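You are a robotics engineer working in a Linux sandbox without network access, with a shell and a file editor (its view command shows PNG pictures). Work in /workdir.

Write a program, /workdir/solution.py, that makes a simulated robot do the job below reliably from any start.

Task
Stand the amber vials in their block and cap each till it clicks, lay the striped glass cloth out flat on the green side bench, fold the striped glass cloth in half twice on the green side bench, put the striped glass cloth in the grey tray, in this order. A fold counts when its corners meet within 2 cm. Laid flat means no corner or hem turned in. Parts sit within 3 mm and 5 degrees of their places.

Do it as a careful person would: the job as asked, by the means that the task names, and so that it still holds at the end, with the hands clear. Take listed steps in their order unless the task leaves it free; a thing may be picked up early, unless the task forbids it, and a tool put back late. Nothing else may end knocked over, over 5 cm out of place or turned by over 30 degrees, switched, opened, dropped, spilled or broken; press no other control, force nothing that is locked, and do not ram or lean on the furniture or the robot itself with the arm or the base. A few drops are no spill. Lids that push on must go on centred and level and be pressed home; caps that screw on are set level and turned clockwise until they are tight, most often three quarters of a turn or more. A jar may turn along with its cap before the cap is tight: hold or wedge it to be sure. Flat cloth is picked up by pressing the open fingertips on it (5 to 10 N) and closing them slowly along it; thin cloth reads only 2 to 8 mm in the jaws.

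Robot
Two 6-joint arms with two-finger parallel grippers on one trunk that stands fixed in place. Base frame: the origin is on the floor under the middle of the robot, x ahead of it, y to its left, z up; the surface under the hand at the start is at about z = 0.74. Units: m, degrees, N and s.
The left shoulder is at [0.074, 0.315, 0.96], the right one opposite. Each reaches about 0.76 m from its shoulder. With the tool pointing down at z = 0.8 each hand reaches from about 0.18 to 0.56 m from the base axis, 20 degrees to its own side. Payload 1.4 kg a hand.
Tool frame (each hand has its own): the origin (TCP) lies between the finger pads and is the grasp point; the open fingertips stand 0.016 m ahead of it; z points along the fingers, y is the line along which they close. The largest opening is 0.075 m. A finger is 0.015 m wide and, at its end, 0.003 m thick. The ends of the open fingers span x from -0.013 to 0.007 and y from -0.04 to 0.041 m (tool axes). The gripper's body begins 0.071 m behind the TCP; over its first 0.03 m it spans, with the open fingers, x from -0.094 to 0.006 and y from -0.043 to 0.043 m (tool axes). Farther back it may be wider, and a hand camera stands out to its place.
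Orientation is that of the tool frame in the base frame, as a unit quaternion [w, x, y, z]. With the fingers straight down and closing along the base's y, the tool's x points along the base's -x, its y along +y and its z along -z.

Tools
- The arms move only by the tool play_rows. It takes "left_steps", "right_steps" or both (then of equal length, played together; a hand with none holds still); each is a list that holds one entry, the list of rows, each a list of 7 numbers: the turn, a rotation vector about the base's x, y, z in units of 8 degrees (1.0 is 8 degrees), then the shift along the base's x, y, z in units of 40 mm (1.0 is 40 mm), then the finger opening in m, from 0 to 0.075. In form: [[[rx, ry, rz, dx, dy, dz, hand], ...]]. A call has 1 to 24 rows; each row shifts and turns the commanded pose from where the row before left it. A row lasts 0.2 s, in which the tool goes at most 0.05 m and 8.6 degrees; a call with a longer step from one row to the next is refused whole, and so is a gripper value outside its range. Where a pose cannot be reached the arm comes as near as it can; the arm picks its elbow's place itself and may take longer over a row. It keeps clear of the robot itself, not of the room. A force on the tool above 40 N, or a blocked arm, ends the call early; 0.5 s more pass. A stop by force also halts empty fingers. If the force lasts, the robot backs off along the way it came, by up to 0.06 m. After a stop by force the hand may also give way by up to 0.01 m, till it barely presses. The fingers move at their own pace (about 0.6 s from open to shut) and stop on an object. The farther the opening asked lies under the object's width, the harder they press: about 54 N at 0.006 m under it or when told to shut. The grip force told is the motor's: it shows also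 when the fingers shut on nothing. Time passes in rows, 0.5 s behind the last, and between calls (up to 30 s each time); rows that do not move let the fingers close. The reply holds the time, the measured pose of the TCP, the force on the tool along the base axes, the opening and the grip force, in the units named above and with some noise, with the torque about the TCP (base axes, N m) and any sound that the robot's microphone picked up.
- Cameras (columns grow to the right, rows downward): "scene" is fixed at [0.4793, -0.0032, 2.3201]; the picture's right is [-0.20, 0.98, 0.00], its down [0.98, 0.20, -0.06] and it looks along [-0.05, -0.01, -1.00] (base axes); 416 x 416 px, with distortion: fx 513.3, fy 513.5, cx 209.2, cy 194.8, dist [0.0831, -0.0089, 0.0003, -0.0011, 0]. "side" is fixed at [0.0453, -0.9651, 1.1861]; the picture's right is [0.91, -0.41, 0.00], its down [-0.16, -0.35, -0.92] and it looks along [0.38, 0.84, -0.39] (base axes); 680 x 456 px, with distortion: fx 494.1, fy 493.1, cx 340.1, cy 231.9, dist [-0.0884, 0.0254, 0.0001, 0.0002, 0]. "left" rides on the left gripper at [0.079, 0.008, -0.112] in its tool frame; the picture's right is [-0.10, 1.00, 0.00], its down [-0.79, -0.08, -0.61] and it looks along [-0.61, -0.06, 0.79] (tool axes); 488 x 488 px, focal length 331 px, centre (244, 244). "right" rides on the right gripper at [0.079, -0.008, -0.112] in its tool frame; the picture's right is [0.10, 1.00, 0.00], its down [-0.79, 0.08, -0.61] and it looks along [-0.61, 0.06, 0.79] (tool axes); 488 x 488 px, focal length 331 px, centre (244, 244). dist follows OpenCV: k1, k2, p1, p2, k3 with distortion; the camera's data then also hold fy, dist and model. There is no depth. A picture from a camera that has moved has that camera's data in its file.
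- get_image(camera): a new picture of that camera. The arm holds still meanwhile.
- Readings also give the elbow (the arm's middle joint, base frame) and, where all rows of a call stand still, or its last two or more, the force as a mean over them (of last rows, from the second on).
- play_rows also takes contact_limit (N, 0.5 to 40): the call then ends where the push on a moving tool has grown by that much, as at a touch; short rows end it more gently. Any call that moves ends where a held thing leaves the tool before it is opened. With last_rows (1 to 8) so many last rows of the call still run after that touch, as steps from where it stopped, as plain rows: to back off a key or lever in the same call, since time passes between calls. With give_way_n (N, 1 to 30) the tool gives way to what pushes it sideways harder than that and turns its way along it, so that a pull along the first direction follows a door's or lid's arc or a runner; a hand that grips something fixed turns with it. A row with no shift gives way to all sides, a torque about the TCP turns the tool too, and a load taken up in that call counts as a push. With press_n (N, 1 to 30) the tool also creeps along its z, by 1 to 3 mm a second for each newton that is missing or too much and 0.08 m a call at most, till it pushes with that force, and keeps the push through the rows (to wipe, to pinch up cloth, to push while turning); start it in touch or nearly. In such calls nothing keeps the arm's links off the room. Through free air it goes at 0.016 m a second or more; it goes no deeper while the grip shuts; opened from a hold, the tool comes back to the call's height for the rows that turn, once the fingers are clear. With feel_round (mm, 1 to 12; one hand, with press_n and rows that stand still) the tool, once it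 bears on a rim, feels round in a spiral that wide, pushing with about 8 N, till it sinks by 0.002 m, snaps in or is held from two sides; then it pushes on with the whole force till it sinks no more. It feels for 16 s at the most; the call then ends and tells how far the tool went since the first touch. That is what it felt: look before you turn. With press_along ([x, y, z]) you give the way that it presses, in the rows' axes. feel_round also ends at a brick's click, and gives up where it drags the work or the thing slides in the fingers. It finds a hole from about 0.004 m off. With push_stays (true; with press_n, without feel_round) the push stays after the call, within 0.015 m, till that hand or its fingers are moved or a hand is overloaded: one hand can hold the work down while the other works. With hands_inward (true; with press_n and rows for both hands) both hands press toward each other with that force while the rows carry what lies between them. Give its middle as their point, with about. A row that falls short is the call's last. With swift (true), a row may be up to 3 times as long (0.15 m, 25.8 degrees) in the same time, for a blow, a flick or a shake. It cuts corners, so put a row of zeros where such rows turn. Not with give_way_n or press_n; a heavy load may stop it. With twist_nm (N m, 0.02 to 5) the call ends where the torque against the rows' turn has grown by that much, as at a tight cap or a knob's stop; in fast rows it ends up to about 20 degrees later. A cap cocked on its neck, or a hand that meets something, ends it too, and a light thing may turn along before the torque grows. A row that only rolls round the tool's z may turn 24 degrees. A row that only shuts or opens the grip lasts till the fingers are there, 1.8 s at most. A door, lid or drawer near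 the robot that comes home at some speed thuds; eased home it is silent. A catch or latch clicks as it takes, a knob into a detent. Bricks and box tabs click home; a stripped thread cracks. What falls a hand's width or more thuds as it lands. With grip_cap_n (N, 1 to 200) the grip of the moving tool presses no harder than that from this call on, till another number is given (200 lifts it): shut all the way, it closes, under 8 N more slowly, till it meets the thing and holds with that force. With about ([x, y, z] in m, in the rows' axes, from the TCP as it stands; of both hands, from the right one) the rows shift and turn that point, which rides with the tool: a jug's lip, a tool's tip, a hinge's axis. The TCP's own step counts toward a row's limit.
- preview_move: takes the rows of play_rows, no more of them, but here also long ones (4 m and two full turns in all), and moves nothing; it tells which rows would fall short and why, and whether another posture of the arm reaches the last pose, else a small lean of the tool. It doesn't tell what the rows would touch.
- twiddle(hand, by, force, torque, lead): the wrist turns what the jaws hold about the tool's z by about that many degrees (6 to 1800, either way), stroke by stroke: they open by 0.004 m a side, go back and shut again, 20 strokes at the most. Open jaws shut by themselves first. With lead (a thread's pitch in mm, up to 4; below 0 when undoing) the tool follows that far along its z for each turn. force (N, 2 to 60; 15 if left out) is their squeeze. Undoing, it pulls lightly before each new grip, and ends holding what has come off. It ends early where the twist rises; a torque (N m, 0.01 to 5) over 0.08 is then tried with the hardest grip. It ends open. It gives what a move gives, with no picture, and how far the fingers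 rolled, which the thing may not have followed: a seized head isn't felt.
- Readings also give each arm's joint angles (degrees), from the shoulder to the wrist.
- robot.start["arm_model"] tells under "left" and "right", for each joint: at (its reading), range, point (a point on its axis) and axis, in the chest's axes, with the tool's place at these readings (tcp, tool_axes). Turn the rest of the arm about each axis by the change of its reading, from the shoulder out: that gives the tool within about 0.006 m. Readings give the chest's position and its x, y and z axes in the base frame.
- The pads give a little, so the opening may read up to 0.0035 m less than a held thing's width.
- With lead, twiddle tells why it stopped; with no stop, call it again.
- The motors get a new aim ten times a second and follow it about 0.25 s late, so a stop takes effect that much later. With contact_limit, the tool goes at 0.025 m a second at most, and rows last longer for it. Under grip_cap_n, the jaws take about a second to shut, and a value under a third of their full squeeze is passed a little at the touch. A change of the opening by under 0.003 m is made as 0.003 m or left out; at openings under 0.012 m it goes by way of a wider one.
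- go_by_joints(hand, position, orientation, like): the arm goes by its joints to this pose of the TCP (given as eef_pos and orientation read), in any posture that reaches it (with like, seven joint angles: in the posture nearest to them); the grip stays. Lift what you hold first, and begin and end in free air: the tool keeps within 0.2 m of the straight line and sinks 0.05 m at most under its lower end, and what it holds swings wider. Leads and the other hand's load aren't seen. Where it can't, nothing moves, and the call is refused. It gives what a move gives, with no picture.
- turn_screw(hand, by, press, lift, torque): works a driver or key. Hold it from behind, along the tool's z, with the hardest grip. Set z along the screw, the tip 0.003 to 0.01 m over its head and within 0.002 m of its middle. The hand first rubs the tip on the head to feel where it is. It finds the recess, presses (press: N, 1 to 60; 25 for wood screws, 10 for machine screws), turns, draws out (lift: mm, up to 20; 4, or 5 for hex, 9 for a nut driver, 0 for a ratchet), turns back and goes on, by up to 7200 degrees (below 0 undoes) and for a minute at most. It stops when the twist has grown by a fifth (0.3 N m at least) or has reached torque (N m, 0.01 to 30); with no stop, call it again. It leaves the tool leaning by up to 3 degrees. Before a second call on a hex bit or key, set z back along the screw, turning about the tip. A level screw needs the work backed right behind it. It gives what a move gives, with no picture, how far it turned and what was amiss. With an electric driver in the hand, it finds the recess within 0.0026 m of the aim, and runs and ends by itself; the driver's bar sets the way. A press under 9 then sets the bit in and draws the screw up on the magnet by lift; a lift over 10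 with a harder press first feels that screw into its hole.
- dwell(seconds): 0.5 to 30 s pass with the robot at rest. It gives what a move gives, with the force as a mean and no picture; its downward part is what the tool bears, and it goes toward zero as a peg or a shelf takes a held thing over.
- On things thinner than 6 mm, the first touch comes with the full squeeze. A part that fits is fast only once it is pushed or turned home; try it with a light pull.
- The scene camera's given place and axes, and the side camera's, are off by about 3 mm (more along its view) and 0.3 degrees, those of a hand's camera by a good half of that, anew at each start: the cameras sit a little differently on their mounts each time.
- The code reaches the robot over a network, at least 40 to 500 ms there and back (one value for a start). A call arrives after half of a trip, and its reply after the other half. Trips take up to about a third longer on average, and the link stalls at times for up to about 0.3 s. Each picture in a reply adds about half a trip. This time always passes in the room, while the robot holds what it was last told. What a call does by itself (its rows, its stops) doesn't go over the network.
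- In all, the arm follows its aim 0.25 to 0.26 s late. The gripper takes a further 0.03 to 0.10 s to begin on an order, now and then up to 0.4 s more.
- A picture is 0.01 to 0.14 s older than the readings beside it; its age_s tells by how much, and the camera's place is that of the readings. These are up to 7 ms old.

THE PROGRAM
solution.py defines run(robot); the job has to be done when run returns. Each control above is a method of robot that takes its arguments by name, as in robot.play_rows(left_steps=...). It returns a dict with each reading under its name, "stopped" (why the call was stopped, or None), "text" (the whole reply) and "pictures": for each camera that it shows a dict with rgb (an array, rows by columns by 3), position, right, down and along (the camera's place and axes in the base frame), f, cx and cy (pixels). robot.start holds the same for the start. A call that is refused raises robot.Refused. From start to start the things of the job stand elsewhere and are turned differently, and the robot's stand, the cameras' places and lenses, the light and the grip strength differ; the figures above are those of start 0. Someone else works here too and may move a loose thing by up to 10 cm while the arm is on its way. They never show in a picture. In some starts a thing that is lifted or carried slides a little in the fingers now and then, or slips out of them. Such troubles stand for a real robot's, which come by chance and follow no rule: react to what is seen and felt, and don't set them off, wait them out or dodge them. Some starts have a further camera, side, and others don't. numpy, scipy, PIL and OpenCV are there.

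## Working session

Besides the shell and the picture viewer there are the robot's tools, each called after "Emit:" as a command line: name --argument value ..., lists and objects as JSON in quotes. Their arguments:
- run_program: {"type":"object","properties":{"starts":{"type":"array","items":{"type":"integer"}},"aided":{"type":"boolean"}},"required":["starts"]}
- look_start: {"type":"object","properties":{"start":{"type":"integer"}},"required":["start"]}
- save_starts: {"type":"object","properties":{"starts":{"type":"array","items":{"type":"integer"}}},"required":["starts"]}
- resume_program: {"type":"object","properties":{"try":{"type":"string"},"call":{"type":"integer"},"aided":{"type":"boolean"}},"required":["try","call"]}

Start 0 reads:
t: 0.0
left_eef_pos: [0.213, 0.5146, 0.9683]
left_orientation: [-0.005, -0.002, 1.0, 0.009]
left_force: [-0.5, 0.2, -0.6]
left_ft_torque: [-0.02, 0.0, -0.01]
left_opening: 0.0749
left_gripper_force: 0.0
left_joint angles: [-46.9, 3.9, 0.0, 103.3, 72.4, 91.1, -46.7]
left_elbow: [0.0859, 0.328, 1.223]
right_eef_pos: [0.2715, -0.0233, 0.9705]
right_orientation: [0.0, -0.002, 1.0, 0.006]
right_force: [-0.2, 0.3, 0.9]
right_ft_torque: [0.0, -0.01, -0.02]
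right_opening: 0.0749
right_gripper_force: 0.1
right_joint angles: [47.1, 22.8, 0.0, 79.2, 77.4, 89.5, 46.9]
right_elbow: [0.143, -0.2099, 1.2029]
chest position: [-0.0, 0.0001, 0.9599]
chest axes: [[1.0, 0.0, 0.0], [0.0, 1.0, 0.0], [0.0, 0.0, 1.0]]
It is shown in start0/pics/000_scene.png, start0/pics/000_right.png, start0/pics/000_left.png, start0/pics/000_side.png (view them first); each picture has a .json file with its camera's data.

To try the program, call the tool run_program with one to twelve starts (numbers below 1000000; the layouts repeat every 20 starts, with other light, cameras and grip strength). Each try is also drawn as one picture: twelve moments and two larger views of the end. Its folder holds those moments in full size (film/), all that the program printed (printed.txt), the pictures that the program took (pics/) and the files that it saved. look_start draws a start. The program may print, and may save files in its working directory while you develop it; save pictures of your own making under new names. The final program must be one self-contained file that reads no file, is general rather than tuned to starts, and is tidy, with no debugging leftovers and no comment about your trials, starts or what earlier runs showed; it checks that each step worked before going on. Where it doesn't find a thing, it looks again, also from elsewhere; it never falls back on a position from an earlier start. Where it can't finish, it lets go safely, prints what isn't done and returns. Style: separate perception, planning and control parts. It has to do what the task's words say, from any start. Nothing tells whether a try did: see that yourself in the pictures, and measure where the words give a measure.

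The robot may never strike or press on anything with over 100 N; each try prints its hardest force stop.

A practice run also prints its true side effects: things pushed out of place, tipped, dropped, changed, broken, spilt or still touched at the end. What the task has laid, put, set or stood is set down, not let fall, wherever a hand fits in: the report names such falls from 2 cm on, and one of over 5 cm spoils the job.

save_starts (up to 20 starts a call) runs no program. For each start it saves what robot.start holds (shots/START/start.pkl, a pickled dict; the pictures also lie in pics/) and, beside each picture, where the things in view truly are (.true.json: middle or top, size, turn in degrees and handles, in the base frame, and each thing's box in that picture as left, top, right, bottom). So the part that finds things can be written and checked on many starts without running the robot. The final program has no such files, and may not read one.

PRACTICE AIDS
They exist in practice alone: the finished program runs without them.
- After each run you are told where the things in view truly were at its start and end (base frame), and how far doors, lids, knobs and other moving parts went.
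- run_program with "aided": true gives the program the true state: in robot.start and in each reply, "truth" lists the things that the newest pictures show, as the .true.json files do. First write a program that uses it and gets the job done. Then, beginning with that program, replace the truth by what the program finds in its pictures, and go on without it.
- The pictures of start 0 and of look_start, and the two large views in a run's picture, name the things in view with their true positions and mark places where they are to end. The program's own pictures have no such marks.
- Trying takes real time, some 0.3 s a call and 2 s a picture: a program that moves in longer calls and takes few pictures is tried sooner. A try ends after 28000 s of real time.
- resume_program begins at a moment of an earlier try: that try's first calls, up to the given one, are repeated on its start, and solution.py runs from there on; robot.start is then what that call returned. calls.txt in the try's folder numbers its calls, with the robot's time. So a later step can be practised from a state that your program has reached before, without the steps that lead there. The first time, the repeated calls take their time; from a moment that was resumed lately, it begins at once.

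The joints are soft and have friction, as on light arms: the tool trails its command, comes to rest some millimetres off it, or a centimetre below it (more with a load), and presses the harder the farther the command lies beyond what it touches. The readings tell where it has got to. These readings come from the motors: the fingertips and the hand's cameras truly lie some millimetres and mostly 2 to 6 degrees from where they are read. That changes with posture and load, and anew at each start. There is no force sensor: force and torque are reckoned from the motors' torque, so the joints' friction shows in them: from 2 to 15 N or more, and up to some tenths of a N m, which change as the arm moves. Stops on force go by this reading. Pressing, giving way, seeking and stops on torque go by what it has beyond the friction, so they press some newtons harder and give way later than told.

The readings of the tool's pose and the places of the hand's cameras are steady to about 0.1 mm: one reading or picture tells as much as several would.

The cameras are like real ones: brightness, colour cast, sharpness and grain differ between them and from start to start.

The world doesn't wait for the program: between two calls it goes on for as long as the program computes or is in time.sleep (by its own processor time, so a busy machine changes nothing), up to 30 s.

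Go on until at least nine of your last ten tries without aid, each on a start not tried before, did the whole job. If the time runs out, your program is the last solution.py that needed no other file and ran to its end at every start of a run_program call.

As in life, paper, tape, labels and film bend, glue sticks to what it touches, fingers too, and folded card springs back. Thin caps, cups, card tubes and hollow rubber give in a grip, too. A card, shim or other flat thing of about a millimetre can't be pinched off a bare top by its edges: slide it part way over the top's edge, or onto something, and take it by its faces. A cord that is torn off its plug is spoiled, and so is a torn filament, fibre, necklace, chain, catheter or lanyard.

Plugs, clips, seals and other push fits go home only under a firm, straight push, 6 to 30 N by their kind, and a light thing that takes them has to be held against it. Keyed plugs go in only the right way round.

```bash
cd /workdir; ls -laR . | head -50; nproc; free -g; python3 -V; python3 -c "import cv2, numpy, scipy; print(cv2.__version__, numpy.__version__, scipy.__version__)"; pip list 2>/dev/null
```

```text
.:
total 16
drwxr-xr-x  4 agent agent 4096 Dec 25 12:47 .
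drwxr-xr-x 22 root  root  4096 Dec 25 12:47 ..
drwxr-xr-x  2 agent agent 4096 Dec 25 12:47 pics
drwxr-xr-x  3 agent agent 4096 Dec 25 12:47 start0

./pics:
total 8
drwxr-xr-x 2 agent agent 4096 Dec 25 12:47 .
drwxr-xr-x 4 agent agent 4096 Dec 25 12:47 ..

./start0:
total 12
drwxr-xr-x 3 agent agent 4096 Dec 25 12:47 .
drwxr-xr-x 4 agent agent 4096 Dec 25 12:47 ..
drwxr-xr-x 2 agent agent 4096 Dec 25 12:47 pics

./start0/pics:
total 1176
drwxr-xr-x 2 agent agent   4096 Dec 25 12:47 .
drwxr-xr-x 3 agent agent   4096 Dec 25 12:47 ..
-rw-r--r-- 1 agent agent    198 Jan  1  1970 000_left.json
-rw-r--r-- 1 agent agent 318124 Jan  1  1970 000_left.png
-rw-r--r-- 1 agent agent    198 Jan  1  1970 000_right.json
-rw-r--r-- 1 agent agent 248904 Jan  1  1970 000_right.png
-rw-r--r-- 1 agent agent    277 Jan  1  1970 000_scene.json
-rw-r--r-- 1 agent agent 221813 Jan  1  1970 000_scene.png
-rw-r--r-- 1 agent agent    274 Jan  1  1970 000_side.json
-rw-r--r-- 1 agent agent 383966 Jan  1  1970 000_side.png
2
               total        used        free      shared  buff/cache   available
Mem:               3           0           3           0           0           3
Swap:              0           0           0
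Python 3.13.15
4.12.0 2.3.5 1.16.1
```

View /workdir/start0/pics/000_scene.png

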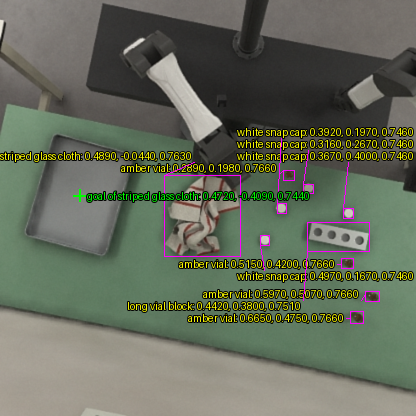

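View /workdir/start0/pics/000_side.png

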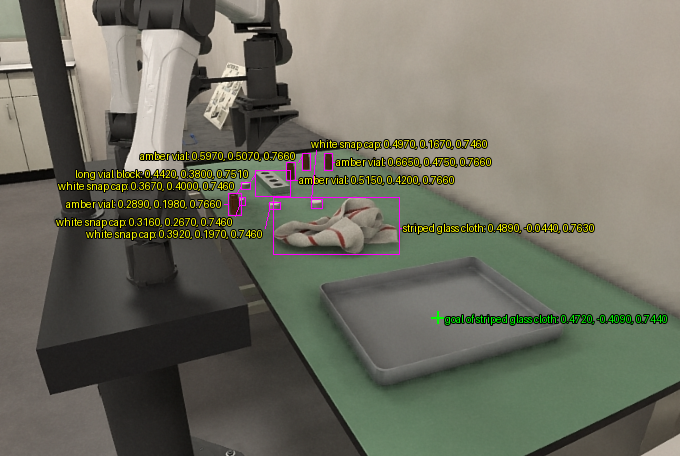

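View /workdir/start0/pics/000_right.png

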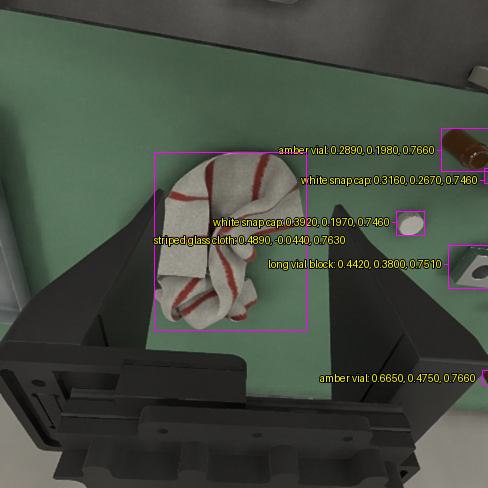

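View /workdir/start0/pics/000_left.png

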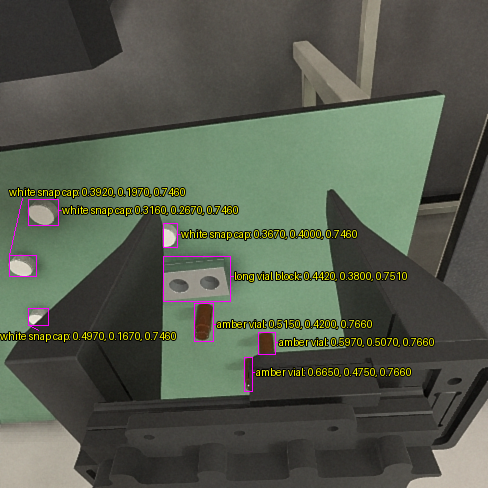

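Emit:
save_starts --starts '[0,1,2,3,4,5,6,7,8,9,10,11,12,13,14,15,16,17,18,19]'

```text
shots/0: start.pkl, pics/000_scene.true.json, pics/000_right.true.json, pics/000_left.true.json, pics/000_side.true.json
shots/1: start.pkl, pics/000_scene.true.json, pics/000_right.true.json, pics/000_left.true.json, pics/000_side.true.json
shots/2: start.pkl, pics/000_scene.true.json, pics/000_right.true.json, pics/000_left.true.json, pics/000_side.true.json
shots/3: start.pkl, pics/000_scene.true.json, pics/000_right.true.json, pics/000_left.true.json, pics/000_side.true.json
shots/4: start.pkl, pics/000_scene.true.json, pics/000_right.true.json, pics/000_left.true.json, pics/000_side.true.json
shots/5: start.pkl, pics/000_scene.true.json, pics/000_right.true.json, pics/000_left.true.json, pics/000_side.true.json
shots/6: start.pkl, pics/000_scene.true.json, pics/000_right.true.json, pics/000_left.true.json, pics/000_side.true.json
shots/7: start.pkl, pics/000_scene.true.json, pics/000_right.true.json, pics/000_left.true.json, pics/000_side.true.json
shots/8: start.pkl, pics/000_scene.true.json, pics/000_right.true.json, pics/000_left.true.json, pics/000_side.true.json
shots/9: start.pkl, pics/000_scene.true.json, pics/000_right.true.json, pics/000_left.true.json, pics/000_side.true.json
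shots/10: start.pkl, pics/000_scene.true.json, pics/000_right.true.json, pics/000_left.true.json, pics/000_side.true.json
shots/11: start.pkl, pics/000_scene.true.json, pics/000_right.true.json, pics/000_left.true.json, pics/000_side.true.json
shots/12: start.pkl, pics/000_scene.true.json, pics/000_right.true.json, pics/000_left.true.json, pics/000_side.true.json
shots/13: start.pkl, pics/000_scene.true.json, pics/000_right.true.json, pics/000_left.true.json, pics/000_side.true.json
shots/14: start.pkl, pics/000_scene.true.json, pics/000_right.true.json, pics/000_left.true.json, pics/000_side.true.json
shots/15: start.pkl, pics/000_scene.true.json, pics/000_right.true.json, pics/000_left.true.json, pics/000_side.true.json
shots/16: start.pkl, pics/000_scene.true.json, pics/000_right.true.json, pics/000_left.true.json, pics/000_side.true.json
shots/17: start.pkl, pics/000_scene.true.json, pics/000_right.true.json, pics/000_left.true.json, pics/000_side.true.json
shots/18: start.pkl, pics/000_scene.true.json, pics/000_right.true.json, pics/000_left.true.json, pics/000_side.true.json
shots/19: start.pkl, pics/000_scene.true.json, pics/000_right.true.json, pics/000_left.true.json, pics/000_side.true.json
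```

```bash
cd /workdir; cat start0/pics/*.json; ls -R shots | head -40
```

```text
{"position": [0.1362, 0.5204, 1.081], "right": [0.0947, 0.9954, 0.0168], "down": [0.7948, -0.0857, 0.6009], "along": [0.5995, -0.0435, -0.7992], "f": 331.4, "cx": 244.0, "cy": 244.0, "age_s": 0.092}{"position": [0.1928, -0.0308, 1.0828], "right": [-0.1009, 0.9948, 0.0126], "down": [0.7879, 0.072, 0.6116], "along": [0.6075, 0.0717, -0.7911], "f": 331.4, "cx": 244.0, "cy": 244.0, "age_s": 0.105}{"position": [0.4793, -0.0032, 2.3201], "right": [-0.1953, 0.9807, 0.0], "down": [0.9792, 0.195, -0.0556], "along": [-0.0545, -0.0109, -0.9985], "f": 513.3, "cx": 209.2, "cy": 194.8, "fy": 513.5, "dist": [0.0831, -0.0089, 0.0003, -0.0011, 0], "model": "radial", "age_s": 0.109}{"position": [0.0453, -0.9651, 1.1861], "right": [0.91, -0.4146, 0.0], "down": [-0.1615, -0.3544, -0.921], "along": [0.3818, 0.8382, -0.3895], "f": 494.1, "cx": 340.1, "cy": 231.9, "fy": 493.1, "dist": [-0.0884, 0.0254, 0.0001, 0.0002, 0], "model": "radial", "age_s": 0.122}shots:
0
1
10
11
12
13
14
15
16
17
18
19
2
3
4
5
6
7
8
9

shots/0:
pics
start.pkl

shots/0/pics:
000_left.json
000_left.png
000_left.true.json
000_right.json
000_right.png
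000_right.true.json
000_scene.json
000_scene.png
000_scene.true.json
000_side.json
000_side.png
000_side.true.json
```

```bash
cd /workdir; cat shots/0/pics/000_scene.true.json; echo; python3 -c "
import pickle, numpy as np
np.set_printoptions(precision=4, suppress=True)
s=pickle.load(open('shots/0/start.pkl','rb'))
for k,v in s.items():
    if k=='pictures':
        for c,p in v.items(): print(c,{a:(b if a!='rgb' else b.shape) for a,b in p.items()})
    else: print(k,repr(v))
"
```

```text
{"time_s": 0.0, "things": [{"name": "amber vial", "centre": [0.515, 0.42, 0.766], "size": [0.025, 0.025, 0.052], "yaw": 52.0, "tilt": 0, "foot_top_z": [0.74, 0.792], "box": [341, 258, 353, 268]}, {"name": "amber vial", "centre": [0.289, 0.198, 0.766], "size": [0.025, 0.025, 0.052], "yaw": 8.0, "tilt": 0, "foot_top_z": [0.74, 0.792], "box": [283, 170, 294, 180]}, {"name": "amber vial", "centre": [0.665, 0.475, 0.766], "size": [0.025, 0.025, 0.052], "yaw": -99.0, "tilt": 0, "foot_top_z": [0.74, 0.792], "box": [350, 311, 363, 323]}, {"name": "amber vial", "centre": [0.597, 0.507, 0.766], "size": [0.025, 0.025, 0.052], "yaw": 42.0, "tilt": 0, "foot_top_z": [0.74, 0.792], "box": [365, 291, 379, 301]}, {"name": "white snap cap", "centre": [0.367, 0.4, 0.746], "size": [0.028, 0.028, 0.013], "yaw": 42.0, "tilt": 0, "foot_top_z": [0.74, 0.753], "box": [343, 208, 353, 218]}, {"name": "white snap cap", "centre": [0.497, 0.167, 0.746], "size": [0.028, 0.028, 0.013], "yaw": -69.0, "tilt": 0, "foot_top_z": [0.74, 0.753], "box": [260, 235, 269, 245]}, {"name": "white snap cap", "centre": [0.316, 0.267, 0.746], "size": [0.028, 0.028, 0.013], "yaw": 51.0, "tilt": 0, "foot_top_z": [0.74, 0.753], "box": [303, 184, 313, 193]}, {"name": "white snap cap", "centre": [0.392, 0.197, 0.746], "size": [0.028,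 0.028, 0.013], "yaw": -103.0, "tilt": 0, "foot_top_z": [0.74, 0.753], "box": [277, 203, 286, 213]}, {"name": "striped glass cloth", "centre": [0.489, -0.044, 0.763], "corners": [[0.357, 0.047, 0.747], [0.336, -0.043, 0.759], [0.57, -0.131, 0.741], [0.559, 0.039, 0.744]], "top_z": 0.82, "own_corners": [[0.587, -0.025, 0.741], [0.57, -0.131, 0.741], [0.483, -0.042, 0.785], [0.416, 0.075, 0.742]], "lies_open": 0.23, "box": [164, 175, 240, 256]}, {"name": "grey tray", "top": [0.472, -0.409, 0.744], "size": [0.238, 0.308], "yaw": -94.0}, {"name": "long vial block", "centre": [0.442, 0.38, 0.751], "size": [0.172, 0.052, 0.022], "yaw": -90.0, "tilt": 0, "foot_top_z": [0.74, 0.762], "box": [307, 222, 369, 251]}]}
stopped None
text 't: 0.0\nleft_eef_pos: [0.213, 0.5146, 0.9683]\nleft_orientation: [-0.005, -0.002, 1.0, 0.009]\nleft_force: [-0.5, 0.2, -0.6]\nleft_ft_torque: [-0.02, 0.0, -0.01]\nleft_opening: 0.0749\nleft_gripper_force: 0.0\nleft_joint angles: [-46.9, 3.9, 0.0, 103.3, 72.4, 91.1, -46.7]\nleft_elbow: [0.0859, 0.328, 1.223]\nright_eef_pos: [0.2715, -0.0233, 0.9705]\nright_orientation: [0.0, -0.002, 1.0, 0.006]\nright_force: [-0.2, 0.3, 0.9]\nright_ft_torque: [0.0, -0.01, -0.02]\nright_opening: 0.0749\nright_gripper_force: 0.1\nright_joint angles: [47.1, 22.8, 0.0, 79.2, 77.4, 89.5, 46.9]\nright_elbow: [0.143, -0.2099, 1.2029]\nchest position: [-0.0, 0.0001, 0.9599]\nchest axes: [[1.0, 0.0, 0.0], [0.0, 1.0, 0.0], [0.0, 0.0, 1.0]]'
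t 0.0
left_eef_pos [0.213, 0.5146, 0.9683]
left_orientation [-0.005, -0.002, 1.0, 0.009]
left_force [-0.5, 0.2, -0.6]
left_ft_torque [-0.02, 0.0, -0.01]
left_opening 0.0749
left_gripper_force 0.0
left_joint angles [-46.9, 3.9, 0.0, 103.3, 72.4, 91.1, -46.7]
left_elbow [0.0859, 0.328, 1.223]
right_eef_pos [0.2715, -0.0233, 0.9705]
right_orientation [0.0, -0.002, 1.0, 0.006]
right_force [-0.2, 0.3, 0.9]
right_ft_torque [0.0, -0.01, -0.02]
right_opening 0.0749
right_gripper_force 0.1
right_joint angles [47.1, 22.8, 0.0, 79.2, 77.4, 89.5, 46.9]
right_elbow [0.143, -0.2099, 1.2029]
chest position [-0.0, 0.0001, 0.9599]
chest axes [[1.0, 0.0, 0.0], [0.0, 1.0, 0.0], [0.0, 0.0, 1.0]]
scene {'position': array([ 0.4793, -0.0032,  2.3201]), 'right': array([-0.1953,  0.9807,  0.    ]), 'down': array([ 0.9792,  0.195 , -0.0556]), 'along': array([-0.0545, -0.0109, -0.9985]), 'f': 513.3, 'cx': 209.2, 'cy': 194.8, 'fy': 513.5, 'dist': array([ 0.0831, -0.0089,  0.0003, -0.0011,  0.    ]), 'model': 'radial', 'age_s': 0.109, 'rgb': (416, 416, 3)}
right {'position': array([ 0.1928, -0.0308,  1.0828]), 'right': array([-0.1009,  0.9948,  0.0126]), 'down': array([0.7879, 0.072 , 0.6116]), 'along': array([ 0.6075,  0.0717, -0.7911]), 'f': 331.4, 'cx': 244.0, 'cy': 244.0, 'age_s': 0.105, 'rgb': (488, 488, 3)}
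left {'position': array([0.1362, 0.5204, 1.081 ]), 'right': array([0.0947, 0.9954, 0.0168]), 'down': array([ 0.7948, -0.0857,  0.6009]), 'along': array([ 0.5995, -0.0435, -0.7992]), 'f': 331.4, 'cx': 244.0, 'cy': 244.0, 'age_s': 0.092, 'rgb': (488, 488, 3)}
side {'position': array([ 0.0453, -0.9651,  1.1861]), 'right': array([ 0.91  , -0.4146,  0.    ]), 'down': array([-0.1615, -0.3544, -0.921 ]), 'along': array([ 0.3818,  0.8382, -0.3895]), 'f': 494.1, 'cx': 340.1, 'cy': 231.9, 'fy': 493.1, 'dist': array([-0.0884,  0.0254,  0.0001,  0.0002,  0.    ]), 'model': 'radial', 'age_s': 0.122, 'rgb': (456, 680, 3)}
arm_model {'left': {'at': [-46.89, 3.89, 0.0, 103.34, 72.4, 91.12, -46.71], 'range': [[-148.0, 173.0], [-88.0, 118.0], [0.0, 0.0], [2.0, 175.0], [-88.0, 88.0], [2.0, 178.0], [-118.0, 118.0]], 'point': [[0.06, 0.3, -0.0409], [0.0737, 0.3146, 0.0], [0.0737, 0.3146, 0.0], [0.0859, 0.3277, 0.2634], [0.258, 0.5115, 0.2481], [0.2853, 0.5407, 0.1744], [0.2579, 0.5125, 0.1388]], 'axis': [[0.0, 0.0, -1.0], [-0.7301, 0.6834, 0.0], [0.0, 0.0, 0.0], [-0.7301, 0.6834, 0.0], [-0.7301, 0.6834, 0.0], [0.6833, 0.7301, 0.0065], [0.0099, -0.0182, 0.9998]], 'slides': [False, False, False, False, False, False, False], 'tcp': [0.2127, 0.5147, 0.0083], 'tool_axes': [[-0.9999, -0.0033, 0.0098], [-0.0031, 0.9998, 0.0182], [-0.0099, 0.0182, -0.9998]]}, 'right': {'at': [47.09, 22.81, 0.0, 79.24, 77.41, 89.52, 46.9], 'range': [[-148.0, 173.0], [-88.0, 118.0], [0.0, 0.0], [2.0, 175.0], [-88.0, 88.0], [2.0, 178.0], [-118.0, 118.0]], 'point': [[0.06, -0.3, -0.0409], [0.0736, -0.2853, 0.0], [0.0736, -0.2853, 0.0], [0.1433, -0.2104, 0.2434], [0.315, -0.0257, 0.2509], [0.3424, 0.0037, 0.1773], [0.3155, -0.0248, 0.1416]], 'axis': [[0.0, 0.0, 1.0], [-0.7324, 0.6809, 0.0], [0.0, 0.0, 0.0], [-0.7324, 0.6809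, 0.0], [-0.7324, 0.6809, 0.0], [-0.6809, -0.7323, -0.0096], [0.0004, 0.0126, -0.9999]], 'slides': [False, False, False, False, False, False, False], 'tcp': [0.2715, -0.0233, 0.0106], 'tool_axes': [[-1.0, -0.0033, -0.0005], [-0.0033, 0.9999, 0.0126], [0.0004, 0.0126, -0.9999]]}}
```

```bash
cd /workdir; mkdir -p dev; cat > dev/mont.py <<'E'
import pickle, numpy as np, cv2
for g in range(5):
    ims=[]
    for i in range(4*g,4*g+4):
        s=pickle.load(open(f'shots/{i}/start.pkl','rb'))
        im=s['pictures']['scene']['rgb']
        print(i,im.shape,list(s['pictures']), s['pictures']['scene']['position'], s['pictures']['scene']['f'])
        im=cv2.resize(im,(700,700),interpolation=cv2.INTER_CUBIC)[:,:,::-1].copy()
        cv2.putText(im,str(i),(10,30),0,1,(0,255,255),2)
        ims.append(im)
    cv2.imwrite(f'dev/m{g}.png',np.vstack([np.hstack(ims[:2]),np.hstack(ims[2:])]))
E
python3 dev/mont.py
```

```text
0 (416, 416, 3) ['scene', 'right', 'left', 'side'] [ 0.4793 -0.0032  2.3201] 513.3
1 (416, 416, 3) ['scene', 'right', 'left', 'side'] [0.0486 0.8891 1.4566] 475.4
2 (416, 416, 3) ['scene', 'right', 'left', 'side'] [ 0.4265 -0.0989  1.9236] 400.6
3 (416, 416, 3) ['scene', 'right', 'left', 'side'] [ 0.6552 -0.9867  1.4666] 424.5
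4 (416, 416, 3) ['scene', 'right', 'left', 'side'] [ 0.3563 -0.3587  2.2965] 454.4
5 (416, 416, 3) ['scene', 'right', 'left', 'side'] [0.6191 0.2588 2.2203] 578.4
6 (416, 416, 3) ['scene', 'right', 'left', 'side'] [ 0.6192 -0.3565  1.8728] 436.9
7 (416, 416, 3) ['scene', 'right', 'left', 'side'] [-0.0632  0.0118  2.2772] 470.9
8 (416, 416, 3) ['scene', 'right', 'left', 'side'] [0.4125 0.3306 1.935 ] 376.4
9 (416, 416, 3) ['scene', 'right', 'left', 'side'] [0.607  0.6435 1.6072] 360.4
10 (416, 416, 3) ['scene', 'right', 'left', 'side'] [0.6298 0.7435 2.2192] 451.5
11 (416, 416, 3) ['scene', 'right', 'left', 'side'] [ 0.7156 -0.259   1.9352] 349.9
12 (416, 416, 3) ['scene', 'right', 'left', 'side'] [0.4162 0.4582 2.1437] 490.9
13 (416, 416, 3) ['scene', 'right', 'left', 'side'] [0.7044 0.1032 2.2935] 548.1
14 (416, 416, 3) ['scene', 'right', 'left', 'side'] [0.2877 0.3973 2.24  ] 473.6
15 (416, 416, 3) ['scene', 'right', 'left', 'side'] [ 0.6197 -0.3087  1.9282] 378.3
16 (416, 416, 3) ['scene', 'right', 'left', 'side'] [0.5837 0.604  2.1235] 501.5
17 (416, 416, 3) ['scene', 'right', 'left', 'side'] [0.6632 0.358  1.8735] 403.0
18 (416, 416, 3) ['scene', 'right', 'left', 'side'] [ 0.6122 -0.1957  2.2169] 537.7
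19 (416, 416, 3) ['scene', 'right', 'left', 'side'] [0.4956 1.4792 2.0422] 578.4
```

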